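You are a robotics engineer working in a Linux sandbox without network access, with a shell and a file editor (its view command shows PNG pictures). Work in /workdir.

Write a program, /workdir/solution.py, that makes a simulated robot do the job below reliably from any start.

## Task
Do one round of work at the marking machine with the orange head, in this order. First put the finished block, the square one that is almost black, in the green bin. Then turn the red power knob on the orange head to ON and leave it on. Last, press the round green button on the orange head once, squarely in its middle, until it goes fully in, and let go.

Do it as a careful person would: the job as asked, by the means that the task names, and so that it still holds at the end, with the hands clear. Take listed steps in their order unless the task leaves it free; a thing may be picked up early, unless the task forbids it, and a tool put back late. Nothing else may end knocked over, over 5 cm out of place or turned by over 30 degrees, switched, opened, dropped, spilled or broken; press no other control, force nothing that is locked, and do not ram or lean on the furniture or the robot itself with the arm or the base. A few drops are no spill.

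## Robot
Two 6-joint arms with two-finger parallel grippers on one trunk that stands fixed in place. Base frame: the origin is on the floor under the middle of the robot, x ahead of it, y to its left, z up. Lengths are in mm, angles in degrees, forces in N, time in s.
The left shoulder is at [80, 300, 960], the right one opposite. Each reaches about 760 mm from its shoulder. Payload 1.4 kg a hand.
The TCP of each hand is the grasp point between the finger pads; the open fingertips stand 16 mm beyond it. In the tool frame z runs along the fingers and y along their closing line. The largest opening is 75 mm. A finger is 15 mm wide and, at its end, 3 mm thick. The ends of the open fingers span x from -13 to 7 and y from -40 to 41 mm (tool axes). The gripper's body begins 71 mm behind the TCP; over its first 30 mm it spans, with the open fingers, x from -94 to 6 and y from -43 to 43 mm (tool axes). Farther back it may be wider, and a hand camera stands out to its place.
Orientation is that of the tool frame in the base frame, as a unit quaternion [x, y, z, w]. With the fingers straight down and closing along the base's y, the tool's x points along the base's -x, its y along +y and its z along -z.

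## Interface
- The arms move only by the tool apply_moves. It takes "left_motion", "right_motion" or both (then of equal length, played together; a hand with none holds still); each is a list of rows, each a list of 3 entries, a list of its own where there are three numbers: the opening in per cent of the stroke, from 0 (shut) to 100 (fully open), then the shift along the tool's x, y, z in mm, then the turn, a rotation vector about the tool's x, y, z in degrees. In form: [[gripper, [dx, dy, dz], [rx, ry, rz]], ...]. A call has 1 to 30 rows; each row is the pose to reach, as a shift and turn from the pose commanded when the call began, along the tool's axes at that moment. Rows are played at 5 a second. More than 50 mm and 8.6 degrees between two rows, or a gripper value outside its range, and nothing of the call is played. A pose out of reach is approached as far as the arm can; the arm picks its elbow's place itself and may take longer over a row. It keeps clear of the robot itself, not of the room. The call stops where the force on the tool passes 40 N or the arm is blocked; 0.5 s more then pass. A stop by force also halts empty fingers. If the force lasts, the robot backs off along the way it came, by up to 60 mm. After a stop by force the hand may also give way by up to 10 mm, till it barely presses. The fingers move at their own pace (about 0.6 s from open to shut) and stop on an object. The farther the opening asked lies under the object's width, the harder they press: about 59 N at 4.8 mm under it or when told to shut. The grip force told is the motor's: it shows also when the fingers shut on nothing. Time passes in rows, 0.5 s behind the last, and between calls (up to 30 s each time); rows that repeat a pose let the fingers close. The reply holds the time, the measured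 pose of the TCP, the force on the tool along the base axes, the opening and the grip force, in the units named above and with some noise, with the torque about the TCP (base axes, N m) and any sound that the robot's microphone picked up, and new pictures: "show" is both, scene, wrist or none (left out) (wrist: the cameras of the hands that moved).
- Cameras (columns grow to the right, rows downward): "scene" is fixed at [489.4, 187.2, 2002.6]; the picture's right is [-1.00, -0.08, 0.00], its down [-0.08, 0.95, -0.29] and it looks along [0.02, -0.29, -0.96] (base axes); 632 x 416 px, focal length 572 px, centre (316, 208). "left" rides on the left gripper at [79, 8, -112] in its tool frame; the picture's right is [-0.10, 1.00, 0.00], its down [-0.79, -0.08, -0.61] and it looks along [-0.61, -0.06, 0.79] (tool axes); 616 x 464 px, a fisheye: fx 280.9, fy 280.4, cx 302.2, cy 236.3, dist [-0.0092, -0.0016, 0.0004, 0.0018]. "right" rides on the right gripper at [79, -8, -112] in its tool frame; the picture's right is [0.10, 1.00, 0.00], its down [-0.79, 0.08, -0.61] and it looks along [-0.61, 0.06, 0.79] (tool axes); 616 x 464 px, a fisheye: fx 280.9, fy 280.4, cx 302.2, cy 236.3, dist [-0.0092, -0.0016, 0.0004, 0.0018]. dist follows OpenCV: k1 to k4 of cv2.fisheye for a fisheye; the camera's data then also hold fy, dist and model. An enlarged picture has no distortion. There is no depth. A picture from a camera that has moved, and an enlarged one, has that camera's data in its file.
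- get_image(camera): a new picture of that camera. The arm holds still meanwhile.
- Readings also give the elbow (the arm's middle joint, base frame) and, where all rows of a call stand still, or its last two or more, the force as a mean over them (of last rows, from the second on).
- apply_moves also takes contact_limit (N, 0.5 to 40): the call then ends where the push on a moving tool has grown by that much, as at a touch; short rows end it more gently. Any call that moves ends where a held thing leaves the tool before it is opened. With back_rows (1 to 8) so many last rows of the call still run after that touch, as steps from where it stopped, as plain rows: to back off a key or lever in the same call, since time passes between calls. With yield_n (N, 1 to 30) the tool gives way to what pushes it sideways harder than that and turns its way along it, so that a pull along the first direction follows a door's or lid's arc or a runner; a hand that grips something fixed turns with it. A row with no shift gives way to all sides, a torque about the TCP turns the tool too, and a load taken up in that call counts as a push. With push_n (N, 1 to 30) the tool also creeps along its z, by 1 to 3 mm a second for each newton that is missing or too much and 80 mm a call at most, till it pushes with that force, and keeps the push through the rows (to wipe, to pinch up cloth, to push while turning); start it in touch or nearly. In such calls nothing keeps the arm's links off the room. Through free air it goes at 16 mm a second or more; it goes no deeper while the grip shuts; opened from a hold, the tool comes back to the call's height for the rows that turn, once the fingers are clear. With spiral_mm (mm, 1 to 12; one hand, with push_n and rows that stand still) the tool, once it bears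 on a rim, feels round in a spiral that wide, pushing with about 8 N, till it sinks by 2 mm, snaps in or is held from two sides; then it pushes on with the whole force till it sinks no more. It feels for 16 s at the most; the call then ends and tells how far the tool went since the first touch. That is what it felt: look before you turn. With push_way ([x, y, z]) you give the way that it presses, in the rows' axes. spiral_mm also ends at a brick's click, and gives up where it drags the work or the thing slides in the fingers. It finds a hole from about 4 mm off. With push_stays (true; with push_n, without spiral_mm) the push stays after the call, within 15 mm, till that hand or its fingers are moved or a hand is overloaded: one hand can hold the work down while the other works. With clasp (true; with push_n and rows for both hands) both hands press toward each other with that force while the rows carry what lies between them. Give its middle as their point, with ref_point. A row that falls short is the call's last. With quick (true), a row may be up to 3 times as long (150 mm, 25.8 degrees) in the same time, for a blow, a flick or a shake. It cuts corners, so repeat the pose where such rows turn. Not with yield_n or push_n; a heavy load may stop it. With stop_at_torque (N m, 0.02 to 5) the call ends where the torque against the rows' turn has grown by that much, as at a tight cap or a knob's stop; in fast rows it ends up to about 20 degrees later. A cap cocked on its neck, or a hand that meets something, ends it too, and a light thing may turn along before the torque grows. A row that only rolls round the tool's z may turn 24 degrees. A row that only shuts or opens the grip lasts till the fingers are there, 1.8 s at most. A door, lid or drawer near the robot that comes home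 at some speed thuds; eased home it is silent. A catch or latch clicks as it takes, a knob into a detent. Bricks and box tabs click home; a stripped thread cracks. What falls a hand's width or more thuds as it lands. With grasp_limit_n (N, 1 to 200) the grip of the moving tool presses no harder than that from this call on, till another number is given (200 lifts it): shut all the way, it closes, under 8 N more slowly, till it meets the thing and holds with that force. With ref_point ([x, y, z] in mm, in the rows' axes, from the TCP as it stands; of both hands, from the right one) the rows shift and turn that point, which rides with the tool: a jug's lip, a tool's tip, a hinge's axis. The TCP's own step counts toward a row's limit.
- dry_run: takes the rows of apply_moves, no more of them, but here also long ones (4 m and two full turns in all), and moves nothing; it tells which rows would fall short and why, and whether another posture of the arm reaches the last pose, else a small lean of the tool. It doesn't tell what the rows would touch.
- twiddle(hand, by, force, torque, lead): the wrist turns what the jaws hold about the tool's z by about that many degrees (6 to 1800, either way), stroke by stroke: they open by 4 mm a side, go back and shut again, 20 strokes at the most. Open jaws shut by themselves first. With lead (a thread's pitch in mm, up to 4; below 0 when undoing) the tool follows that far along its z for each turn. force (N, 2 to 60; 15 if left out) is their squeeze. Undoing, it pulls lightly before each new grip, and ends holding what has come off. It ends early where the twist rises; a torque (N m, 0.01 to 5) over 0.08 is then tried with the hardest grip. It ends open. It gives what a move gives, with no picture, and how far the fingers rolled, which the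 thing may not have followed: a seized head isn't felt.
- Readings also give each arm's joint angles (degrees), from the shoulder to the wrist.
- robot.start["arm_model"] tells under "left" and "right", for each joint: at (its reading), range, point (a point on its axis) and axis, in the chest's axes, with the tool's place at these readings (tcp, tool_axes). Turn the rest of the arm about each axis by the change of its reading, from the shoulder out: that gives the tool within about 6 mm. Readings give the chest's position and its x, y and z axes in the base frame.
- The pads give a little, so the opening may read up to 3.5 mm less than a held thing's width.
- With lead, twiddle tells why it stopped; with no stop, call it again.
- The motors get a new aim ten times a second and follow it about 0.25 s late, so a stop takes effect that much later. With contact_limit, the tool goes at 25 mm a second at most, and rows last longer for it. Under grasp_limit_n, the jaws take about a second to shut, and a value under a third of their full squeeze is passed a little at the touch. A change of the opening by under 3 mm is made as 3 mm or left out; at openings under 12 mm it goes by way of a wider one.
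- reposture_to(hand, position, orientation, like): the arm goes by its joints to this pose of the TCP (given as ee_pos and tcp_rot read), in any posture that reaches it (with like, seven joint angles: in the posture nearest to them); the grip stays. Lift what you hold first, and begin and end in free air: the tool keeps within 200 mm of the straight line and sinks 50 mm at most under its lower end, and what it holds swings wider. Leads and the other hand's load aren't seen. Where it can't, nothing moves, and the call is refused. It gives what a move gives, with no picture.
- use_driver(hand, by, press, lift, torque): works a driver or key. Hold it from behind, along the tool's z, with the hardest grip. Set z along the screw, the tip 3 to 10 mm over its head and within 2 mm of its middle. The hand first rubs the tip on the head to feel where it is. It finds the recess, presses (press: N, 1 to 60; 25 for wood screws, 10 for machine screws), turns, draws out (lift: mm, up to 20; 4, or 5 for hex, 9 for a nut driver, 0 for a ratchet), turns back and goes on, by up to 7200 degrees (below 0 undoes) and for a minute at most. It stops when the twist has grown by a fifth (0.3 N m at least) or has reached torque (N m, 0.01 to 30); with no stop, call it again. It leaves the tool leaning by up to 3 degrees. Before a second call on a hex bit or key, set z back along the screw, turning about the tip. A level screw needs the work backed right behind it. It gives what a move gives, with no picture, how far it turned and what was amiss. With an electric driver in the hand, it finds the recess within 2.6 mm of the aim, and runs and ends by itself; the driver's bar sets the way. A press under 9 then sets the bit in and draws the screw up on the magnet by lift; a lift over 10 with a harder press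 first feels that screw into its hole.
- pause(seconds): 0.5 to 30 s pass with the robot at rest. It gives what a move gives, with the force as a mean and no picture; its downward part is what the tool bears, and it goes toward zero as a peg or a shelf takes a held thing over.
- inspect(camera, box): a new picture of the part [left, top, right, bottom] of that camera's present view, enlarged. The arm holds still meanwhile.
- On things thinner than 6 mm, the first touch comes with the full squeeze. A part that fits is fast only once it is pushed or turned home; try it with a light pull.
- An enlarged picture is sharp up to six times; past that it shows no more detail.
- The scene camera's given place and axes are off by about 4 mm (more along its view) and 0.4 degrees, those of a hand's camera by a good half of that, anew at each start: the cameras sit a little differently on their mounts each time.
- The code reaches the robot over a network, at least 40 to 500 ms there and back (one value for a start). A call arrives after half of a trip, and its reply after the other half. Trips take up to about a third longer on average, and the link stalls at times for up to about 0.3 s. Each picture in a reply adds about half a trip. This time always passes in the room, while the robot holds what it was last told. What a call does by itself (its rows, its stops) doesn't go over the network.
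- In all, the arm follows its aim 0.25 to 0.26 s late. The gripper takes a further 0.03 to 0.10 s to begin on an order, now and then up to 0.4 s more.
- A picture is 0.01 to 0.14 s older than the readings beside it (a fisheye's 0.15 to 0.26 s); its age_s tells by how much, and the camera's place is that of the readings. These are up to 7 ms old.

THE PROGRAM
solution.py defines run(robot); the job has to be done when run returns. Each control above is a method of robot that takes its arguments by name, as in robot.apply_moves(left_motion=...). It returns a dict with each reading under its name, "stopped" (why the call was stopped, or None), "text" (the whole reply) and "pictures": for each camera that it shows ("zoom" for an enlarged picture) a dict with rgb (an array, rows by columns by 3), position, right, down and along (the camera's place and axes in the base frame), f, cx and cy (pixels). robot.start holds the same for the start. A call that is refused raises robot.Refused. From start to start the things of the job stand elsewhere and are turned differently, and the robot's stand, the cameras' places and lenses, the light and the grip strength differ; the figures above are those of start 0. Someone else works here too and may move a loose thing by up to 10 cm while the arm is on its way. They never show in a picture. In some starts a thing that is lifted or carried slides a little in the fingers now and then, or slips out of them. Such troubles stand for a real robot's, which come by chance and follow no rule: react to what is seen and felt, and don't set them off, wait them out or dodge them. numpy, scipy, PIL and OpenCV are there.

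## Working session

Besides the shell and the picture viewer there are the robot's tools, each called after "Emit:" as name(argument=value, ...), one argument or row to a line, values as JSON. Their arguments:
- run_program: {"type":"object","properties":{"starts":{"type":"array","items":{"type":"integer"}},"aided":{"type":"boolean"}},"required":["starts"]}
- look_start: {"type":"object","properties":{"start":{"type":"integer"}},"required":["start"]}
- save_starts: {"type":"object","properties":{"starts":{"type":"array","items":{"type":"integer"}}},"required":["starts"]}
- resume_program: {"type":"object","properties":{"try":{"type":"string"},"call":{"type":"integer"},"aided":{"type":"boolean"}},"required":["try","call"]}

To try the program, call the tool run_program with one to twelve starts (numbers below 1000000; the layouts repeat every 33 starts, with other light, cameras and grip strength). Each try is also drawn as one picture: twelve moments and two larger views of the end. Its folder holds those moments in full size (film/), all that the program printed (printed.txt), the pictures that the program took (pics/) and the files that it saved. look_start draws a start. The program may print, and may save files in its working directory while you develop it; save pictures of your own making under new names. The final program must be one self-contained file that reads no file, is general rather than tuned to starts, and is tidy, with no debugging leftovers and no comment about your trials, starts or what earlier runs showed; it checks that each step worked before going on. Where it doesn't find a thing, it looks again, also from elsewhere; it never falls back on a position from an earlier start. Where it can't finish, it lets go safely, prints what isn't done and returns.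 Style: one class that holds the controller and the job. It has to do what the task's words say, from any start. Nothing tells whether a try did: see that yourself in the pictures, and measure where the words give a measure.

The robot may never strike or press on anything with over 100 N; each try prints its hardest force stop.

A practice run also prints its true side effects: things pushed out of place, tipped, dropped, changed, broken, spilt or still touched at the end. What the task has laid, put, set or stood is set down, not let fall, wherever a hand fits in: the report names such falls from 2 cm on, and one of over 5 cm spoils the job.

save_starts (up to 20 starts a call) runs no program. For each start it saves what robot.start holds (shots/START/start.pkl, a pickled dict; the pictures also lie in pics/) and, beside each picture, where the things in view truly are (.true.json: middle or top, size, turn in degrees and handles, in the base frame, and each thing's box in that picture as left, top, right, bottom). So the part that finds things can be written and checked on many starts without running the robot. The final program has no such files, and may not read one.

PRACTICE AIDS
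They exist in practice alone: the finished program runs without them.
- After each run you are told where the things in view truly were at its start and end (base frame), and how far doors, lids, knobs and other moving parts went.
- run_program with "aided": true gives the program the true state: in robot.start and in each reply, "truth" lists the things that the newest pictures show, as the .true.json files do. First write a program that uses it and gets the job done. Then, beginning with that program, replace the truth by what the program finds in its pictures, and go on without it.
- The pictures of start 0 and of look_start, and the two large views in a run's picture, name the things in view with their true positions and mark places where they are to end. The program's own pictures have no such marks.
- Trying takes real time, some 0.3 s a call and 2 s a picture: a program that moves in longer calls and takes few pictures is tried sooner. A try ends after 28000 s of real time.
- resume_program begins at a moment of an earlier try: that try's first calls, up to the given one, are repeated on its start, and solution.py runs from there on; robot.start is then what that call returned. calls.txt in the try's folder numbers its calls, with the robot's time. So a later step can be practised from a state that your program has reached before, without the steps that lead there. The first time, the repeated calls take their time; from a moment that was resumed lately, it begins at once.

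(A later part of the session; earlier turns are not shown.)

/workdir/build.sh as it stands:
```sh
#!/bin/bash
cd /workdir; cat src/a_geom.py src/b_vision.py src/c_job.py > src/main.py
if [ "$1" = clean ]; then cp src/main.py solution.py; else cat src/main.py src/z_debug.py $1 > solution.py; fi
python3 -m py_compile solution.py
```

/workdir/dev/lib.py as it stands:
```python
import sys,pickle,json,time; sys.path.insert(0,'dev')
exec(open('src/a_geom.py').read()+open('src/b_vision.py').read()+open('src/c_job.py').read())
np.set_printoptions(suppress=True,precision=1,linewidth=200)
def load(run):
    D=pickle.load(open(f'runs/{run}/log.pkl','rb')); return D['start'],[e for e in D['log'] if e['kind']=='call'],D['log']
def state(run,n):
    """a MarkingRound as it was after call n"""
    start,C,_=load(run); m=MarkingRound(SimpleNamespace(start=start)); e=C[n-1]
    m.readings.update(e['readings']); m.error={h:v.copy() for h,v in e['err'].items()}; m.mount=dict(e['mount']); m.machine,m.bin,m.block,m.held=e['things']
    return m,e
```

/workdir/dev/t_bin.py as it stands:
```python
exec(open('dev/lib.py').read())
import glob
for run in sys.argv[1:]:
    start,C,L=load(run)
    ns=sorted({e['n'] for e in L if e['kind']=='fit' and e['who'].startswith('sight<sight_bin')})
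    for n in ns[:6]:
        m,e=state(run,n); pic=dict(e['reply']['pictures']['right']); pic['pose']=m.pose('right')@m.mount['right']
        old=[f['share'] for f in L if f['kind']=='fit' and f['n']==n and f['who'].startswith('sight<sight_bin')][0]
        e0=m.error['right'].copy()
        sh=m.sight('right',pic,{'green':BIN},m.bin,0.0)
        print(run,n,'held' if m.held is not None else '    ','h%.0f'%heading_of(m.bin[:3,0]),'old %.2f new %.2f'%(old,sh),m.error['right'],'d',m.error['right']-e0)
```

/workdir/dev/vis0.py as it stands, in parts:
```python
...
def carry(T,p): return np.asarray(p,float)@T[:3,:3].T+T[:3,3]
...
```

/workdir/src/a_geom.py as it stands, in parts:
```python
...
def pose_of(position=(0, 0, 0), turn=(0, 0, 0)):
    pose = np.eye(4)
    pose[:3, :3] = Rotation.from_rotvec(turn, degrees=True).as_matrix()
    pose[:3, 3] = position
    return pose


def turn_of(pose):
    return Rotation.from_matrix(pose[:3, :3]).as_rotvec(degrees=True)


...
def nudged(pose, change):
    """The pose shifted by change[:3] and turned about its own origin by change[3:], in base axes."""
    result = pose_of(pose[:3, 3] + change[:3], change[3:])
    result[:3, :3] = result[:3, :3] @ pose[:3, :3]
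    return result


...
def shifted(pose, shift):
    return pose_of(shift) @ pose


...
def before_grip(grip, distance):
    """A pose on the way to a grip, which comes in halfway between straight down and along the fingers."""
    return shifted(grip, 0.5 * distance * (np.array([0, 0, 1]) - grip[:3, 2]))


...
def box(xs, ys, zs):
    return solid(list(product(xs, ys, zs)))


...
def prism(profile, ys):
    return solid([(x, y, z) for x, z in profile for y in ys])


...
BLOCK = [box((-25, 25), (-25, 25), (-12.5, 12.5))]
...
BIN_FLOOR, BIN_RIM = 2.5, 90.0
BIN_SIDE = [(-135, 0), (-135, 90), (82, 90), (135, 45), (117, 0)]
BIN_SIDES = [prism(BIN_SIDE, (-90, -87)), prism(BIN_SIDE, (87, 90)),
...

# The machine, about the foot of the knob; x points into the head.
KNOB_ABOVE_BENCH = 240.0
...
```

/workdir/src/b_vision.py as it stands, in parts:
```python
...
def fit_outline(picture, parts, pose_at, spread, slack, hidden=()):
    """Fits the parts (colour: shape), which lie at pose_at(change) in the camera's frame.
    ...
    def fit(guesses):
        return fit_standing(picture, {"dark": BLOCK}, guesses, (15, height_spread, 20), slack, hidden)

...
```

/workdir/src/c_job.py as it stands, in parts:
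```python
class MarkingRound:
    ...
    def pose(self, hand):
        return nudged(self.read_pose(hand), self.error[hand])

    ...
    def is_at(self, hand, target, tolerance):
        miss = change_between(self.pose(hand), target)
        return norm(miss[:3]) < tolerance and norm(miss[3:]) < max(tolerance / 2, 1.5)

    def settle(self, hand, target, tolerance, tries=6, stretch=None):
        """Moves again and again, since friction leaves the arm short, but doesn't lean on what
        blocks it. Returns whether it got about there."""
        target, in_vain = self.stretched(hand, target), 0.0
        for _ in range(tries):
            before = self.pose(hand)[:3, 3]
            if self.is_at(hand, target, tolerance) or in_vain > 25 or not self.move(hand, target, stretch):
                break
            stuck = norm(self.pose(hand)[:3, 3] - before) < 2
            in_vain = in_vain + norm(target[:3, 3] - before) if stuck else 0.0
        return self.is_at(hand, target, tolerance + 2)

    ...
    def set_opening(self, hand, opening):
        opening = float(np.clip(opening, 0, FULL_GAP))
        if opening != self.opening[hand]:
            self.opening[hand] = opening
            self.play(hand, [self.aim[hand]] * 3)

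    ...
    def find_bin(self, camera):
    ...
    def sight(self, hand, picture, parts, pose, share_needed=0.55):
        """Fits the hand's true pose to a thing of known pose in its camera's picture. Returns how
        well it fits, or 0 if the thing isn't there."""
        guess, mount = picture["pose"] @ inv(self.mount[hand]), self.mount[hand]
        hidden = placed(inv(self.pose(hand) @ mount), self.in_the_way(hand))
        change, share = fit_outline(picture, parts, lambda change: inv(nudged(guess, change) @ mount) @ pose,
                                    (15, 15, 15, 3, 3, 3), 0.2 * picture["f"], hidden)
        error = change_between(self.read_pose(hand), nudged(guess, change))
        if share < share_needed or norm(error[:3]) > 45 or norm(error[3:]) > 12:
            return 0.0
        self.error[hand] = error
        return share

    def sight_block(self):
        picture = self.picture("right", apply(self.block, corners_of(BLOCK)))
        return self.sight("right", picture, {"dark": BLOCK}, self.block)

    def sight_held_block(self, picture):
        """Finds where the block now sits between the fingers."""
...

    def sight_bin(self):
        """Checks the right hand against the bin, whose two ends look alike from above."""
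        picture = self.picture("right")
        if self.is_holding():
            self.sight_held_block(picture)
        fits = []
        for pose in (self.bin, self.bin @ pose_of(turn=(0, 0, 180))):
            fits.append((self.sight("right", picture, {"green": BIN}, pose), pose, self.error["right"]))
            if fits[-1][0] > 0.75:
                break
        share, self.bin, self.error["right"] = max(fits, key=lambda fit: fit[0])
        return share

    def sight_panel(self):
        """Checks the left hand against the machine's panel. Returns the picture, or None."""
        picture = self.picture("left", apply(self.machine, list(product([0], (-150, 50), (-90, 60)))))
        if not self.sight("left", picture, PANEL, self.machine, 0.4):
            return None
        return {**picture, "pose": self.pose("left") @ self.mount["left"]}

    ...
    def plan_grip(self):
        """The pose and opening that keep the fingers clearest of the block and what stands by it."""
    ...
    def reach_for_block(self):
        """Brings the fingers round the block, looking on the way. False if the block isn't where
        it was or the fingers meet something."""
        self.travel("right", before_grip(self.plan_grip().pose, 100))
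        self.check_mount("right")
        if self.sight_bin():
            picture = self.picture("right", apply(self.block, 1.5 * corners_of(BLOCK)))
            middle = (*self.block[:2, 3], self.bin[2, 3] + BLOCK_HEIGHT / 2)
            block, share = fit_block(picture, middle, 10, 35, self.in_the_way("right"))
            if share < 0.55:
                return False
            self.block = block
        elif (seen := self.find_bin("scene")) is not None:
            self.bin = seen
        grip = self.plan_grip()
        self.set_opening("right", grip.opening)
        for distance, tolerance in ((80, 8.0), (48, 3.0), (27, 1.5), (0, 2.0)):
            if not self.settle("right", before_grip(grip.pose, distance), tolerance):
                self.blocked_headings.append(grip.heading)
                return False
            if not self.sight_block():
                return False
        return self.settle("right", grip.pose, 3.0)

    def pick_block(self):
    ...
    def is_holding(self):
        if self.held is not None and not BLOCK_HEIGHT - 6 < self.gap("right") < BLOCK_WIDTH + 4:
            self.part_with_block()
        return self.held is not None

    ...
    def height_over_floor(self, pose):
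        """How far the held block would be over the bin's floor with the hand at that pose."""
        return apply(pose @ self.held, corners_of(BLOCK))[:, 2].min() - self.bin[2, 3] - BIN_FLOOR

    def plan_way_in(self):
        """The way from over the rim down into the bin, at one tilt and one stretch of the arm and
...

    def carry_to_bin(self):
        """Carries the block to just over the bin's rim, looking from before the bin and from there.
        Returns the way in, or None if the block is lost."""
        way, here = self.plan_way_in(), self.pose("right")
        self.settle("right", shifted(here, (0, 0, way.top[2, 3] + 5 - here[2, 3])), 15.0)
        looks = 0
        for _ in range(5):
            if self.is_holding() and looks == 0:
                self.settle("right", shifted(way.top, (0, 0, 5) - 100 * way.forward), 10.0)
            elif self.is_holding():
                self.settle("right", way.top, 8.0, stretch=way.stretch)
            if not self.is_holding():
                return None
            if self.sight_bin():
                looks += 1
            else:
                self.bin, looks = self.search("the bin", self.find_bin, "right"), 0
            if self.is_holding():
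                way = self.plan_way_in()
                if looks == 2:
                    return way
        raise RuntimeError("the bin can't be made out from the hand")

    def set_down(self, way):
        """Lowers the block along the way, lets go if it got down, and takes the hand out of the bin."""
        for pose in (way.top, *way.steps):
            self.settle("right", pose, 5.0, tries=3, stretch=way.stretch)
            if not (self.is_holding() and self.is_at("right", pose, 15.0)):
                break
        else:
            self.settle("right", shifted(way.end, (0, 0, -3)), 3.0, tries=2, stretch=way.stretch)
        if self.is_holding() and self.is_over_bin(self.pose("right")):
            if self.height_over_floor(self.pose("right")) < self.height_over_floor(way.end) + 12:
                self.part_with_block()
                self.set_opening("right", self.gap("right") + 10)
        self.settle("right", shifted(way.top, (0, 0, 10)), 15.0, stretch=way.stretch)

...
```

View /workdir/tmp/c.png

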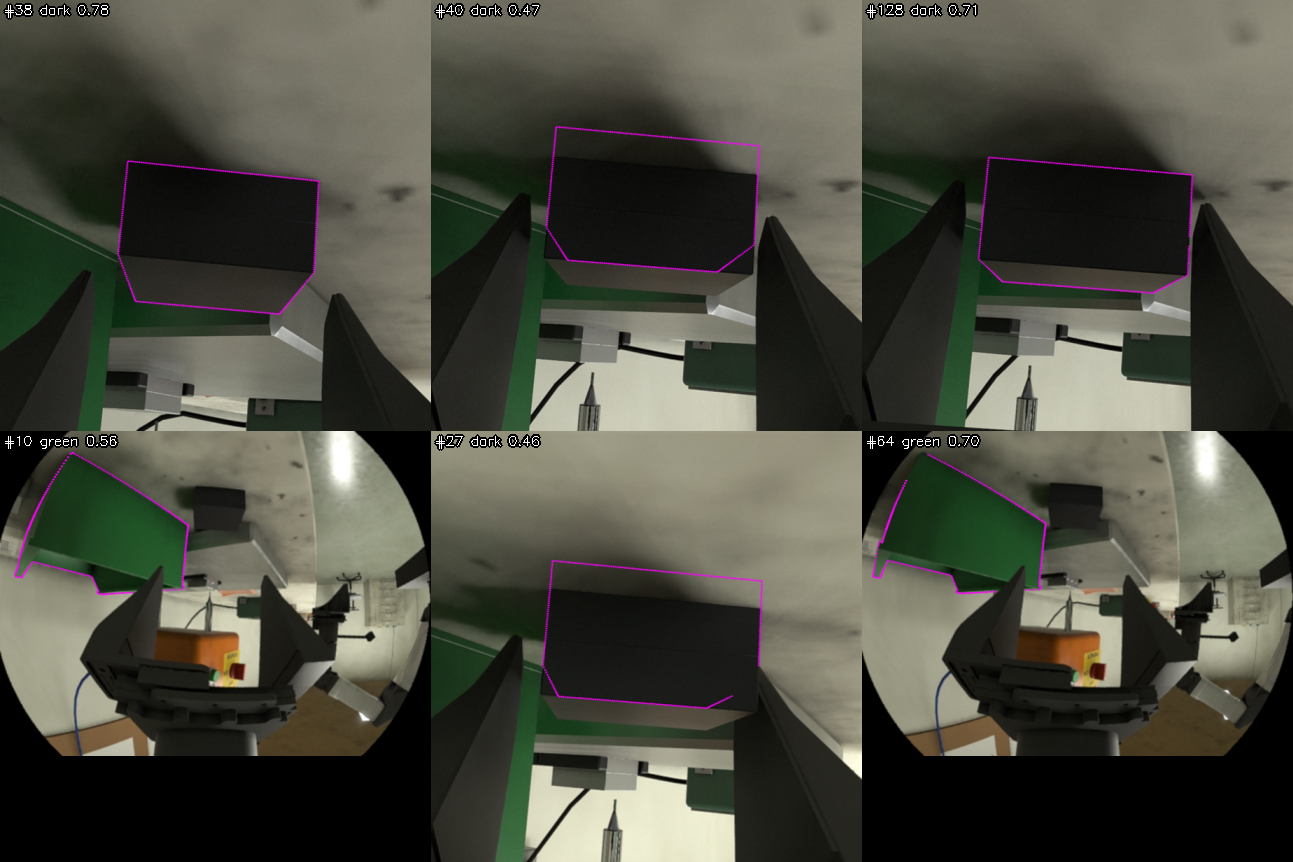

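```bash
cd /workdir && python3 - <<'E'
s=open('src/a_geom.py').read()
old=s[s.index('BIN_SIDE = '):s.index('# The machine, about')]
new='''BIN_SIDE = [(-135, 0), (-135, 90), (79, 90), (135, 47), (116, 0)]
BIN_SIDES = [prism(BIN_SIDE, (-90.5, -87)), prism(BIN_SIDE, (87, 90.5)),
             box((-135, 79), (-93, -81), (86, 90)), box((-135, 79), (81, 93), (86, 90))]
BIN = BIN_SIDES + [prism([(-135, 0), (-135, 90), (135, 47), (116, 0)], (-90.5, 90.5))]
BIN_WALLS = BIN_SIDES + [box((-135, -132), (-90, 90), (0, 90)),
                         prism([(113, 0), (116, 0), (135, 47), (132, 47)], (-90, 90))]

'''
open('src/a_geom.py','w').write(s.replace(old,new))

s=open('src/c_job.py').read()
def rep(a,b):
    global s
    assert s.count(a)==1,a
    s=s.replace(a,b)
rep('''        change, share = fit_outline(picture, parts, lambda change: inv(nudged(guess, change) @ mount) @ pose,
                                    (15, 15, 15, 3, 3, 3), 0.2 * picture["f"], hidden)
        error =''','''        fits = []
        for slack in (0.03, 0.2):
            fits.append(fit_outline(picture, parts, lambda change: inv(nudged(guess, change) @ mount) @ pose,
                                    (15, 15, 15, 3, 3, 3), slack * picture["f"], hidden))
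            if fits[-1][1] > 0.75:
                break
        change, share = max(fits, key=lambda fit: fit[1])
        error =''')
old=s[s.index('    def sight_bin(self):'):s.index('    def sight_panel(self):')]
rep(old,'''    def sight_bin(self, share_needed=0.55):
        """Checks the right hand against the bin, whose two ends look alike from above."""
        picture = self.picture("right")
        if self.is_holding():
            self.sight_held_block(picture)
        share = self.sight("right", picture, {"green": BIN}, self.bin, share_needed)
        turned = self.bin @ pose_of(turn=(0, 0, 180))
        if share < 0.7 and self.sight("right", picture, {"green": BIN}, turned, max(share + 0.15, 0.65)):
            self.bin = turned
            return True
        return share > 0

    def bin_has_moved(self):
        """Looks at the bin again from above, and takes its new place if it has one."""
        seen = self.find_bin("scene")
        if seen is None or norm((seen - self.bin)[:2, 3]) < 6:
            return False
        self.bin = seen
        return True

''')
rep('''        elif (seen := self.find_bin("scene")) is not None:
            self.bin = seen
        grip = self.plan_grip()
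        self.set_opening("right", grip.opening)
        for distance, tolerance in ((80, 8.0), (48, 3.0), (27, 1.5), (0, 2.0)):
            if not self.settle("right", before_grip(grip.pose, distance), tolerance):
                self.blocked_headings.append(grip.heading)
                return False
            if not self.sight_block():
                return False
        return self.settle("right", grip.pose, 3.0)
''','''        elif self.bin_has_moved():
            return False
        grip = self.plan_grip()
        self.set_opening("right", grip.opening)
        for distance, tolerance in ((80, 8.0), (48, 4.0), (27, 3.0), (0, 2.5)):
            stage = before_grip(grip.pose, distance)
            if not (self.settle("right", stage, tolerance) or self.is_at("right", stage, 7.0)):
                self.blocked_headings.append(grip.heading)
                return False
            if not self.sight_block():
                return False
        return self.settle("right", grip.pose, 3.0)
''')
rep('def settle(self, hand, target, tolerance, tries=6, stretch=None):','def settle(self, hand, target, tolerance, tries=10, stretch=None):')
old=s[s.index('    def carry_to_bin(self):'):s.index('    def set_down(self, way):')]
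rep(old,'''    def carry(self, target, tolerance, stretch=None):
        """Takes the block to a pose of the hand. Returns whether it is still held."""
        if self.is_holding():
            self.settle("right", target, tolerance, tries=4, stretch=stretch)
        return self.is_holding()

    def carry_to_bin(self):
        """Carries the block to just over the bin's rim, looking from before the bin and from there.
        Returns the way in, or None if the block is lost."""
        way, here = self.plan_way_in(), self.pose("right")
        self.carry(shifted(here, (0, 0, way.top[2, 3] + 5 - here[2, 3])), 15.0)
        for distance in (100, 100, 140, 70, 170):
            if not self.carry(shifted(way.top, (0, 0, 5) - distance * way.forward), 10.0):
                return None
            arrived = self.sight_bin()
            if not arrived:
                self.bin_has_moved()
            elif self.is_holding():
                way = self.plan_way_in()
                arrived = self.carry(way.top, 8.0, way.stretch) and (self.sight_bin(0.65) or not self.bin_has_moved())
            if not self.is_holding():
                return None
            way = self.plan_way_in()
            if arrived:
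                return way
        raise RuntimeError("the bin can't be made out from the hand")

''')
open('src/c_job.py','w').write(s)
E
python3 dev/t_bin.py 010_start7 010_start12 010_start6 010_start16 009_start2; cat > dev/t_blk.py <<'E'
exec(open('dev/lib.py').read())
for run in sys.argv[1:]:
    start,C,L=load(run)
    for f in L:
      if f['kind']=='fit' and f['who'].startswith('sight<sight_block') and f['share']<0.75:
        n=f['n']; m,e=state(run,n); pic=dict(e['reply']['pictures']['zoom']); pic['pose']=m.pose('right')@m.mount['right']
        e0=m.error['right'].copy()
        sh=m.sight('right',pic,{'dark':BLOCK},m.block,0.0)
        print(run,n,'old %.2f new %.2f'%(f['share'],sh),'d',m.error['right']-e0)
E
python3 dev/t_blk.py 010_start9 009_start2 010_start18 010_start16 010_start7
```

```text
010_start7 10      h-178 old 0.80 new 0.88 [-3.1 -8.3 -4.7 -1.6 -1.   0.9] d [-3.1 -8.3 -4.7 -1.6 -1.   0.9]
010_start7 28 held h-178 old 0.79 new 0.87 [-3.2 -4.5 -8.1 -1.5 -0.7  0.5] d [-4.4  2.5 -8.3  0.1 -0.1 -0.7]
010_start7 31 held h-178 old 0.51 new 0.47 [ -9.4  -2.6 -14.8  -1.6   1.4   0.3] d [-16.    1.7 -14.2   0.    0.1  -0.3]
010_start7 35 held h-178 old 0.72 new 0.82 [-3.  -6.6 -7.9 -1.5 -0.7  0.3] d [-9.6 -2.3 -7.3  0.1 -1.9 -0.3]
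010_start7 37 held h-178 old 0.54 new 0.52 [-2.1 -3.3 -7.9 -1.1 -0.4  0.2] d [-9.6  2.9 -7.4  0.4 -1.6 -0.2]
010_start7 41 held h-178 old 0.69 new 0.81 [-3.1 -6.2 -8.9 -1.5 -1.   0.1] d [-10.6  -0.   -8.5   0.1  -2.2  -0.3]
010_start12 10      h-178 old 0.83 new 0.91 [ -9.  -18.2  -3.9   1.3   2.2  -2.6] d [ -9.  -18.2  -3.9   1.3   2.2  -2.6]
010_start12 31 held h-178 old 0.76 new 0.89 [ -8.  -11.7  -7.    2.2   1.5  -2. ] d [-4.9  7.2 -8.2  0.8 -1.   0.3]
010_start12 33 held h-178 old 0.53 new 0.53 [ -7.7 -12.6  -8.6   2.9   0.8  -1.5] d [-7.7  0.1 -6.5  0.4 -1.6  0.1]
010_start12 37 held h-179 old 0.81 new 0.93 [ -8.  -15.   -8.4   2.4   0.9  -2. ] d [-8.  -2.3 -6.4 -0.1 -1.6 -0.4]
010_start12 39 held h-179 old 0.53 new 0.51 [ -7.3 -12.5  -8.8   3.    1.   -1.7] d [-9.7  2.7 -8.3  0.5 -2.   0.2]
010_start12 43 held h-179 old 0.81 new 0.93 [ -7.6 -14.9  -8.5   2.4   1.1  -2.1] d [-10.    0.3  -7.9  -0.1  -1.9  -0.2]
010_start6 10      h-179 old 0.80 new 0.88 [-19.3   8.    8.3  -0.    1.   -5.6] d [-19.3   8.    8.3  -0.    1.   -5.6]
010_start6 34 held h-179 old 0.75 new 0.81 [-7.7 -3.8 -6.5  2.3  0.9 -0.7] d [  6.3  -9.2 -18.8   0.6   0.4   4.6]
010_start6 37 held h-179 old 0.54 new 0.67 [-6.4 -0.6 -6.7  2.5  0.5 -0.6] d [-6.3  4.2 -4.1 -0.1 -1.  -0.4]
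010_start6 41 held h-179 old 0.78 new 0.86 [-7.5 -1.8 -6.   2.3  0.7 -0.9] d [-7.4  3.1 -3.4 -0.3 -0.9 -0.6]
010_start6 44 held h-179 old 0.63 new 0.76 [-7.2  2.4 -6.4  2.6  0.5 -0.6] d [-8.9  3.8 -6.3  0.4 -1.4  0.3]
010_start16 10      h3 old 0.75 new 0.75 [ 9.2  0.6 -8.2 -1.2  3.6 -0.3] d [ 9.2  0.6 -8.2 -1.2  3.6 -0.3]
010_start16 24      h3 old 0.75 new 0.76 [  9.3  -2.1 -10.   -1.4   3.2  -0. ] d [ 0.  -2.7 -0.1 -0.4  0.5  0.2]
010_start16 48 held h3 old 0.71 new 0.77 [  9.8   2.8 -18.1  -1.3   3.5   0.4] d [-0.5  2.4 -7.   0.1  0.3 -0.1]
010_start16 51 held h3 old 0.80 new 0.78 [  7.6   3.4 -19.1  -1.2   3.8   0.2] d [-2.6  0.9 -0.2 -0.1  0.6 -0.3]
009_start2 10      h-0 old 0.56 new 0.58 [-1.6 -5.2  2.8 -0.6  1.4  0.1] d [-1.6 -5.2  2.8 -0.6  1.4  0.1]
009_start2 38      h-0 old 0.62 new 0.66 [-1.7 -4.1  3.1 -1.   1.5 -0.3] d [-0.5  0.2  3.9 -0.3  0.6 -0.2]
009_start2 64      h-0 old 0.70 new 0.76 [-1.6 -3.1  3.1 -0.9  1.4 -0.4] d [-0.6  2.3  3.5 -0.1  0.6 -0.1]
009_start2 83 held h-0 old 0.83 new 0.85 [-3.6 -0.5 -4.9 -1.1  1.5  1.3] d [-3.   4.2 -5.5 -0.5  0.6  1. ]
009_start2 85 held h-0 old 0.88 new 0.83 [-1.6  0.9 -3.5 -1.2  1.9  0.6] d [ 1.5  1.3  2.8 -0.1  0.8 -0.6]
010_start9 17 old 0.00 new 0.00 d [ 3.6  6.8 -3.6  0.3  0.   0.3]
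010_start9 40 old 0.47 new 0.73 d [ 0.1 -0.   0.4  0.2 -0.1 -0.5]
010_start9 65 old 0.46 new 0.74 d [ 0.1 -0.2  0.1  0.1  0.  -0.7]
010_start9 95 old 0.47 new 0.76 d [ 0.6 -1.   1.1 -0.1 -0.1 -0.6]
010_start9 128 old 0.71 new 0.75 d [ 0.4 -0.9  0.1  0.  -0.  -0.8]
009_start2 23 old 0.74 new 0.76 d [-0.4  1.3 -1.2 -0.1  0.1  0. ]
009_start2 27 old 0.46 new 0.67 d [ 0.5 -1.8  0.6  0.1 -0.   0.3]
009_start2 54 old 0.44 new 0.68 d [ 0.2 -0.4  0.9  0.2  0.   0.4]
009_start2 76 old 0.62 new 0.67 d [ 0.2  0.1 -0.3  0.1  0.  -0.1]
010_start18 53 old 0.74 new 0.74 d [ 0.1 -1.  -0.7  0.   0.2 -0.1]
010_start18 57 old 0.62 new 0.63 d [ 0.1  1.3  0.4 -0.  -0.4  0.5]
010_start16 15 old 0.22 new 0.00 d [0. 0. 0. 0. 0. 0.]
010_start16 40 old 0.74 new 0.77 d [-0.   1.7  1.1  0.  -0.1  0.2]
010_start7 21 old 0.63 new 0.64 d [-0.4  0.2 -0.7 -0.  -0.  -0.1]
```

```bash
cd /workdir && sed -i 's/return self.sight("right", picture, {"dark": BLOCK}, self.block)/return self.sight("right", picture, {"dark": BLOCK}, self.block, 0.5)/' src/c_job.py && cat > dev/t_way.py <<'E'
exec(open('dev/lib.py').read())
for run,n in (('010_start5',52),('010_start16',51),('010_start18',69)):
    m,e=state(run,n); print(run,'err',m.error['right'],'bin',m.bin[:3,3],'shoulder',m.shoulder['right'],'held',m.held[:3,3],turn_of(m.held))
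    off=m.bin[:3,3]-{'010_start5':(780,-170,850),'010_start16':(790,-205,850),'010_start18':(780,-170,850)}[run]
    for y in (-220,-170,-120,-100):
        row=[]
        for x in (780,795,810,820):
            m.bin=pose_of(np.add((x,y,850),off))
            try:
                w=m.plan_way_in(); B=w.end@m.held
                row.append('%d: low %2.0f ctr %2.0f t%.0f'%(x,m.height_over_floor(w.end),B[2,3]-m.bin[2,3]-15,np.degrees(np.arccos(-w.end[2,2]))))
            except RuntimeError as r: row.append('%d: none'%x)
        print(y,' | '.join(row))
E
python3 dev/t_way.py
```

```text
010_start5 err [ -8.4  -4.9 -10.1   0.2   1.3   0.4] bin [ 773.9 -169.2  850.2] shoulder [  59.9 -300.1  959.8] held [ 4.5 -0.1  9.1] [  -0.4 -144.6   -0.2]
-220 780: low  0 ctr  6 t50 | 795: low  6 ctr 14 t56 | 810: low  9 ctr 19 t62 | 820: low 12 ctr 23 t66
-170 780: low  3 ctr 10 t54 | 795: low  0 ctr  9 t58 | 810: low  9 ctr 20 t64 | 820: low 18 ctr 30 t70
-120 780: low  3 ctr 12 t58 | 795: low  9 ctr 20 t64 | 810: low 18 ctr 30 t70 | 820: low 39 ctr 51 t68
-100 780: low  9 ctr 19 t62 | 795: low 15 ctr 27 t68 | 810: low 39 ctr 50 t64 | 820: low 42 ctr 54 t70
010_start16 err [ 10.2   2.4 -19.   -1.2   3.2   0.5] bin [ 802.4 -202.4  846.6] shoulder [  59.8 -300.   959.9] held [ 3.7 -0.2  7.2] [  -0.4 -144.3    0.3]
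-220 780: low  0 ctr  5 t48 | 795: low  0 ctr  7 t52 | 810: low  0 ctr  9 t58 | 820: low  9 ctr 19 t64
-170 780: low  0 ctr  6 t50 | 795: low  0 ctr  8 t56 | 810: low  6 ctr 16 t62 | 820: low 12 ctr 23 t66
-120 780: low  0 ctr  8 t56 | 795: low  6 ctr 16 t62 | 810: low 15 ctr 26 t68 | 820: low 24 ctr 36 t72
-100 780: low  0 ctr  9 t58 | 795: low  9 ctr 19 t64 | 810: low 21 ctr 33 t70 | 820: low 42 ctr 52 t64
010_start18 err [ -1.6  -3.9 -11.6  -1.3   1.8   1.2] bin [ 782.5 -169.5  850.1] shoulder [  60.1 -300.   960. ] held [ 0.9  0.  12.8] [   0.  -135.2   -0.2]
-220 780: low  0 ctr  2 t50 | 795: low  3 ctr  8 t56 | 810: low  9 ctr 16 t62 | 820: low 15 ctr 23 t66
-170 780: low  0 ctr  4 t54 | 795: low  3 ctr  8 t58 | 810: low 12 ctr 20 t64 | 820: low 21 ctr 30 t70
-120 780: low  3 ctr  8 t58 | 795: low 12 ctr 20 t64 | 810: low 24 ctr 34 t72 | 820: low 45 ctr 53 t66
-100 780: low  9 ctr 16 t62 | 795: low 18 ctr 27 t68 | 810: low 42 ctr 51 t70 | 820: low 48 ctr 56 t66
```

```bash
cd /workdir && ./build.sh && echo ok
```

```text
ok
```

Emit:
run_program(
  starts=[7,10,12,9,8,11],
  aided=true,
)

```text
start 7: the program ran to its end; ended at 130 s after 97 calls; force stops 0; side effects: none; picture: runs/011_start7/film.png
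truly, at the start (base frame, mm): hardened sample middle [531.0, -25.0, 862.0], turned 95.0 degrees; pass bin top [758.0, -111.0, 852.0], turned -88.0 degrees; dot-peen marker power switch middle [656.0, 200.0, 1090.0], turned to 0.0 degrees (shut 0.0, open 90.0); dot-peen marker mark button middle [662.0, 100.0, 1080.0], slid to -0.0 (shut 0.0, open 5.0); annealed sample middle [740.0, -260.0, 862.0], turned 90.0 degrees; dot-peen marker stylus carriage middle [710.0, 150.0, 969.0], slid to 0.0 (shut -16.0, open 16.0); aluminium block middle [730.0, 150.0, 892.0], turned 90.0 degrees; anvil wipe middle [780.0, 450.0, 853.0], its own corners [[839.0, 368.0, 851.0], [841.0, 374.0, 853.0], [838.0, 375.0, 854.0], [833.0, 372.0, 856.0]], 27% lying open; pass bin middle [758.0, -111.0, 895.0], turned -88.0 degrees; hardness tester anvil middle [730.0, -550.0, 987.0], slid to 0.0 (shut 0.0, open 28.0)
truly, at the end (base frame, mm): hardened sample middle [682.0, -123.0, 865.0], turned 92.0 degrees; pass bin top [758.0, -111.0, 852.0], turned -88.0 degrees; dot-peen marker power switch middle [656.0, 200.0, 1090.0], turned to 90.0 degrees (shut 0.0, open 90.0); dot-peen marker mark button middle [662.0, 100.0, 1080.0], slid to -0.0 (shut 0.0, open 5.0); dot-peen marker stylus carriage middle [710.0, 150.0, 969.0], slid to 0.4 (shut -16.0, open 16.0); dot-peen marker pin middle [710.0, 150.0, 921.0], slid to 0.5 (shut 0.0, open 7.0); annealed sample middle [740.0, -260.0, 862.0], turned 90.0 degrees; aluminium block middle [730.0, 150.0, 892.0], turned 90.0 degrees; anvil wipe middle [780.0, 450.0, 853.0], its own corners [[839.0, 368.0, 851.0], [841.0, 374.0, 853.0], [838.0, 375.0, 854.0], [833.0, 372.0, 856.0]], 27% lying open
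truly, parts that move: dot-peen marker power switch turns from 0 (shut) to 90 (open) degrees: 0 at the start, 0 to 90 on the way, 90 at the end; dot-peen marker mark button slides from 0 (shut) to 5 (open) mm: -0 at the start, -0 to 5 on the way, -0 at the end; dot-peen marker stylus carriage slides from -16 (shut) to 16 (open) mm: 0 at the start, -5.9 to 9.5 on the way, 0.4 at the end; hardness tester anvil slides from 0 (shut) to 28 (open) mm: 0 at the start, 0 to 0 on the way, 0 at the end; dot-peen marker pin slides from 0 (shut) to 7 (open) mm: 0 at the start, 0 to 6.1 on the way, 0.5 at the end
Done: put the block in the bin.
Done: turn the power knob to ON.
Done: press the button.

start 10: the program ran to its end; ended at 141 s after 87 calls; force stops 0; side effects: none; picture: runs/011_start10/film.png
truly, at the start (base frame, mm): hardened sample middle [507.0, -228.0, 862.0], turned 32.0 degrees; pass bin top [749.0, -215.0, 852.0], turned -96.0 degrees; dot-peen marker power switch middle [656.0, 100.0, 1090.0], turned to 0.0 degrees (shut 0.0, open 90.0); dot-peen marker mark button middle [662.0, 0.0, 1080.0], slid to -0.0 (shut 0.0, open 5.0); annealed sample middle [740.0, -360.0, 862.0], turned 90.0 degrees; pass bin middle [749.0, -215.0, 895.0], turned -96.0 degrees; anvil wipe middle [780.0, 350.0, 853.0], its own corners [[839.0, 268.0, 851.0], [841.0, 274.0, 853.0], [838.0, 275.0, 854.0], [833.0, 272.0, 856.0]], 27% lying open; dot-peen marker stylus carriage middle [710.0, 50.0, 969.0], slid to 0.0 (shut -16.0, open 16.0); aluminium block middle [730.0, 50.0, 892.0], turned 90.0 degrees
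truly, at the end (base frame, mm): hardened sample middle [677.0, -215.0, 865.0], turned -6.0 degrees; pass bin top [749.0, -215.0, 852.0], turned -96.0 degrees; dot-peen marker power switch middle [656.0, 100.0, 1090.0], turned to 90.0 degrees (shut 0.0, open 90.0); dot-peen marker mark button middle [662.0, 0.0, 1080.0], slid to -0.0 (shut 0.0, open 5.0); annealed sample middle [740.0, -360.0, 862.0], turned 90.0 degrees; anvil wipe middle [780.0, 350.0, 853.0], its own corners [[839.0, 268.0, 851.0], [841.0, 274.0, 853.0], [838.0, 275.0, 854.0], [833.0, 272.0, 856.0]], 27% lying open; pass bin middle [749.0, -215.0, 895.0], turned -96.0 degrees; demagnetiser power switch middle [616.0, 690.0, 898.0], turned to 0.0 degrees (shut 0.0, open 90.0); dot-peen marker stylus carriage middle [710.0, 50.0, 969.0], slid to 0.4 (shut -16.0, open 16.0)
truly, parts that move: dot-peen marker power switch turns from 0 (shut) to 90 (open) degrees: 0 at the start, 0 to 90 on the way, 90 at the end; dot-peen marker mark button slides from 0 (shut) to 5 (open) mm: -0 at the start, -0 to 5 on the way, -0 at the end; dot-peen marker stylus carriage slides from -16 (shut) to 16 (open) mm: 0 at the start, -10.2 to 9.5 on the way, 0.4 at the end; hardness tester anvil slides from 0 (shut) to 28 (open) mm: 0 at the start, 0 to 0 on the way, 0 at the end; demagnetiser power switch turns from 0 (shut) to 90 (open) degrees: 0 at the start, 0 to 0 on the way, 0 at the end; dot-peen marker pin slides from 0 (shut) to 7 (open) mm: 0 at the start, 0 to 4.9 on the way, 0.5 at the end
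Done: put the block in the bin.
Done: turn the power knob to ON.
Done: press the button.

start 12: the program ran to its end; ended at 118 s after 99 calls; force stops 0; side effects: none; picture: runs/011_start12/film.png
truly, at the start (base frame, mm): hardened sample middle [539.0, -38.0, 862.0], turned -131.0 degrees; pass bin top [763.0, -108.0, 852.0], turned -89.0 degrees; dot-peen marker power switch middle [656.0, 200.0, 1090.0], turned to 0.0 degrees (shut 0.0, open 90.0); dot-peen marker mark button middle [662.0, 100.0, 1080.0], slid to -0.0 (shut 0.0, open 5.0); annealed sample middle [740.0, -260.0, 862.0], turned 90.0 degrees; dot-peen marker stylus carriage middle [710.0, 150.0, 969.0], slid to 0.0 (shut -16.0, open 16.0); aluminium block middle [730.0, 150.0, 892.0], turned 90.0 degrees; anvil wipe middle [780.0, 450.0, 853.0], its own corners [[839.0, 368.0, 851.0], [841.0, 374.0, 853.0], [838.0, 375.0, 854.0], [833.0, 372.0, 856.0]], 27% lying open; pass bin middle [763.0, -108.0, 895.0], turned -89.0 degrees; hardness tester anvil middle [730.0, -550.0, 987.0], slid to 0.0 (shut 0.0, open 28.0)
truly, at the end (base frame, mm): hardened sample middle [699.0, -119.0, 865.0], turned -179.0 degrees; pass bin top [763.0, -108.0, 852.0], turned -89.0 degrees; dot-peen marker power switch middle [656.0, 200.0, 1090.0], turned to 89.5 degrees (shut 0.0, open 90.0); dot-peen marker mark button middle [662.0, 100.0, 1080.0], slid to -0.0 (shut 0.0, open 5.0); dot-peen marker stylus carriage middle [710.0, 150.0, 969.0], slid to 0.4 (shut -16.0, open 16.0); dot-peen marker pin middle [710.0, 150.0, 921.0], slid to 0.5 (shut 0.0, open 7.0); annealed sample middle [740.0, -260.0, 862.0], turned 90.0 degrees; aluminium block middle [730.0, 150.0, 892.0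], turned 90.0 degrees; anvil wipe middle [780.0, 450.0, 853.0], its own corners [[839.0, 368.0, 851.0], [841.0, 374.0, 853.0], [838.0, 375.0, 854.0], [833.0, 372.0, 856.0]], 27% lying open
truly, parts that move: dot-peen marker power switch turns from 0 (shut) to 90 (open) degrees: 0 at the start, 0 to 90 on the way, 89.5 at the end; dot-peen marker mark button slides from 0 (shut) to 5 (open) mm: -0 at the start, -0 to 5 on the way, -0 at the end; dot-peen marker stylus carriage slides from -16 (shut) to 16 (open) mm: 0 at the start, -6.1 to 9.5 on the way, 0.4 at the end; hardness tester anvil slides from 0 (shut) to 28 (open) mm: 0 at the start, 0 to 0 on the way, 0 at the end; dot-peen marker pin slides from 0 (shut) to 7 (open) mm: 0 at the start, 0 to 0.5 on the way, 0.5 at the end
Done: put the block in the bin.
Done: turn the power knob to ON.
Done: press the button.

start 9: the program ran to its end; ended at 122 s after 100 calls; force stops 0; side effects: none; picture: runs/011_start9/film.png
truly, at the start (base frame, mm): hardened sample middle [577.0, -173.0, 862.0], turned -28.0 degrees; pass bin top [763.0, -158.0, 852.0], turned 93.0 degrees; dot-peen marker power switch middle [656.0, 150.0, 1090.0], turned to 0.0 degrees (shut 0.0, open 90.0); dot-peen marker mark button middle [662.0, 50.0, 1080.0], slid to -0.0 (shut 0.0, open 5.0); annealed sample middle [740.0, -310.0, 862.0], turned 90.0 degrees; pass bin middle [763.0, -158.0, 895.0], turned 93.0 degrees; dot-peen marker stylus carriage middle [710.0, 100.0, 969.0], slid to 0.0 (shut -16.0, open 16.0); aluminium block middle [730.0, 100.0, 892.0], turned 90.0 degrees; anvil wipe middle [780.0, 400.0, 853.0], its own corners [[839.0, 318.0, 851.0], [841.0, 324.0, 853.0], [838.0, 325.0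, 854.0], [833.0, 322.0, 856.0]], 27% lying open
truly, at the end (base frame, mm): hardened sample middle [719.0, -166.0, 865.0], turned 3.0 degrees; pass bin top [763.0, -158.0, 852.0], turned 93.0 degrees; dot-peen marker power switch middle [656.0, 150.0, 1090.0], turned to 90.0 degrees (shut 0.0, open 90.0); dot-peen marker mark button middle [662.0, 50.0, 1080.0], slid to -0.0 (shut 0.0, open 5.0); annealed sample middle [740.0, -310.0, 862.0], turned 90.0 degrees; dot-peen marker stylus carriage middle [710.0, 100.0, 969.0], slid to 0.4 (shut -16.0, open 16.0); dot-peen marker pin middle [710.0, 100.0, 921.0], slid to 0.5 (shut 0.0, open 7.0); pass bin middle [763.0, -158.0, 895.0], turned 93.0 degrees; hardness tester anvil middle [730.0, -600.0, 987.0], slid to 0.0 (shut 0.0, open 28.0); aluminium block middle [730.0, 100.0, 892.0], turned 90.0 degrees; anvil wipe middle [780.0, 400.0, 853.0], its own corners [[839.0, 318.0, 851.0], [841.0, 324.0, 853.0], [838.0, 325.0, 854.0], [833.0, 322.0, 856.0]], 27% lying open
truly, parts that move: dot-peen marker power switch turns from 0 (shut) to 90 (open) degrees: 0 at the start, 0 to 90 on the way, 90 at the end; dot-peen marker mark button slides from 0 (shut) to 5 (open) mm: -0 at the start, -0 to 5 on the way, -0 at the end; dot-peen marker stylus carriage slides from -16 (shut) to 16 (open) mm: 0 at the start, -10.5 to 6.9 on the way, 0.4 at the end; hardness tester anvil slides from 0 (shut) to 28 (open) mm: 0 at the start, 0 to 0 on the way, 0 at the end; dot-peen marker pin slides from 0 (shut) to 7 (open) mm: 0 at the start, 0 to 0.9 on the way, 0.5 at the end; hardness tester load lever turns from 0 (shut) to 70 (open) degrees: 0 at the start, 0 to 0 on the way, 0 at the end
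Done: put the block in the bin.
Done: turn the power knob to ON.
Done: press the button.

start 8: the program ran to its end; ended at 131 s after 102 calls; force stops 0; side effects: none; picture: runs/011_start8/film.png
truly, at the start (base frame, mm): hardened sample middle [526.0, -67.0, 862.0], turned -35.0 degrees; pass bin top [780.0, -170.0, 852.0], turned 90.0 degrees; dot-peen marker power switch middle [656.0, 150.0, 1090.0], turned to 0.0 degrees (shut 0.0, open 90.0); dot-peen marker mark button middle [662.0, 50.0, 1080.0], slid to -0.0 (shut 0.0, open 5.0); annealed sample middle [740.0, -310.0, 862.0], turned 90.0 degrees; dot-peen marker stylus carriage middle [710.0, 100.0, 969.0], slid to 0.0 (shut -16.0, open 16.0); aluminium block middle [730.0, 100.0, 892.0], turned 90.0 degrees; pass bin middle [780.0, -170.0, 895.0], turned 90.0 degrees; anvil wipe middle [780.0, 400.0, 853.0], its own corners [[839.0, 318.0, 851.0], [841.0, 324.0, 853.0], [838.0, 325.0, 854.0], [833.0, 322.0, 856.0]], 27% lying open
truly, at the end (base frame, mm): hardened sample middle [717.0, -182.0, 865.0], turned -90.0 degrees; pass bin top [780.0, -170.0, 852.0], turned 90.0 degrees; dot-peen marker power switch middle [656.0, 150.0, 1090.0], turned to 90.0 degrees (shut 0.0, open 90.0); dot-peen marker mark button middle [662.0, 50.0, 1080.0], slid to -0.0 (shut 0.0, open 5.0); annealed sample middle [740.0, -310.0, 862.0], turned 90.0 degrees; dot-peen marker stylus carriage middle [710.0, 100.0, 969.0], slid to 0.4 (shut -16.0, open 16.0); dot-peen marker pin middle [710.0, 100.0, 921.0], slid to 0.5 (shut 0.0, open 7.0); aluminium block middle [730.0, 100.0, 892.0], turned 90.0 degrees; hardness tester anvil middle [730.0, -600.0, 987.0], slid to 0.0 (shut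 0.0, open 28.0); anvil wipe middle [780.0, 400.0, 853.0], its own corners [[839.0, 318.0, 851.0], [841.0, 324.0, 853.0], [838.0, 325.0, 854.0], [833.0, 322.0, 856.0]], 27% lying open; pass bin middle [780.0, -170.0, 895.0], turned 90.0 degrees
truly, parts that move: dot-peen marker power switch turns from 0 (shut) to 90 (open) degrees: 0 at the start, 0 to 90 on the way, 90 at the end; dot-peen marker mark button slides from 0 (shut) to 5 (open) mm: -0 at the start, -0 to 5 on the way, -0 at the end; dot-peen marker stylus carriage slides from -16 (shut) to 16 (open) mm: 0 at the start, -10.5 to 9.3 on the way, 0.4 at the end; hardness tester anvil slides from 0 (shut) to 28 (open) mm: 0 at the start, 0 to 0 on the way, 0 at the end; dot-peen marker pin slides from 0 (shut) to 7 (open) mm: 0 at the start, 0 to 0.8 on the way, 0.5 at the end; hardness tester load lever turns from 0 (shut) to 70 (open) degrees: 0 at the start, 0 to 0 on the way, 0 at the end
Done: put the block in the bin.
Done: turn the power knob to ON.
Done: press the button.

start 11: the program ran to its end; ended at 136 s after 103 calls; force stops 0; side effects: none; picture: runs/011_start11/film.png
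truly, at the start (base frame, mm): hardened sample middle [551.0, -281.0, 862.0], turned 26.0 degrees; pass bin top [780.0, -220.0, 852.0], turned 90.0 degrees; dot-peen marker power switch middle [656.0, 100.0, 1090.0], turned to 0.0 degrees (shut 0.0, open 90.0); dot-peen marker mark button middle [662.0, 0.0, 1080.0], slid to -0.0 (shut 0.0, open 5.0); anvil wipe middle [780.0, 350.0, 853.0], its own corners [[839.0, 268.0, 851.0], [841.0, 274.0, 853.0], [838.0, 275.0, 854.0], [833.0, 272.0, 856.0]], 27% lying open; dot-peen marker stylus carriage middle [710.0, 50.0, 969.0], slid to 0.0 (shut -16.0, open 16.0); aluminium block middle [730.0, 50.0, 892.0], turned 90.0 degrees; hardness tester anvil middle [730.0, -650.0, 987.0], slid to 0.0 (shut 0.0, open 28.0); demagnetiser power switch middle [616.0, 690.0, 898.0], turned to 0.0 degrees (shut 0.0, open 90.0)
truly, at the end (base frame, mm): hardened sample middle [733.0, -230.0, 865.0], turned 0.0 degrees; pass bin top [780.0, -220.0, 852.0], turned 90.0 degrees; dot-peen marker power switch middle [656.0, 100.0, 1090.0], turned to 90.0 degrees (shut 0.0, open 90.0); dot-peen marker mark button middle [662.0, 0.0, 1080.0], slid to -0.0 (shut 0.0, open 5.0); annealed sample middle [740.0, -360.0, 862.0], turned 90.0 degrees; pass bin middle [780.0, -220.0, 895.0], turned 90.0 degrees
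truly, parts that move: dot-peen marker power switch turns from 0 (shut) to 90 (open) degrees: 0 at the start, 0 to 90 on the way, 90 at the end; dot-peen marker mark button slides from 0 (shut) to 5 (open) mm: -0 at the start, -0 to 5 on the way, -0 at the end; dot-peen marker stylus carriage slides from -16 (shut) to 16 (open) mm: 0 at the start, -5.9 to 9.5 on the way, 0.4 at the end; hardness tester anvil slides from 0 (shut) to 28 (open) mm: 0 at the start, 0 to 0 on the way, 0 at the end; demagnetiser power switch turns from 0 (shut) to 90 (open) degrees: 0 at the start, 0 to 0 on the way, 0 at the end; hardness tester load lever turns from 0 (shut) to 70 (open) degrees: 0 at the start, 0 to 0 on the way, 0 at the end; dot-peen marker pin slides from 0 (shut) to 7 (open) mm: 0 at the start, 0 to 6.1 on the way, 0.5 at the end
Done: put the block in the bin.
Done: turn the power knob to ON.
Done: press the button.
```

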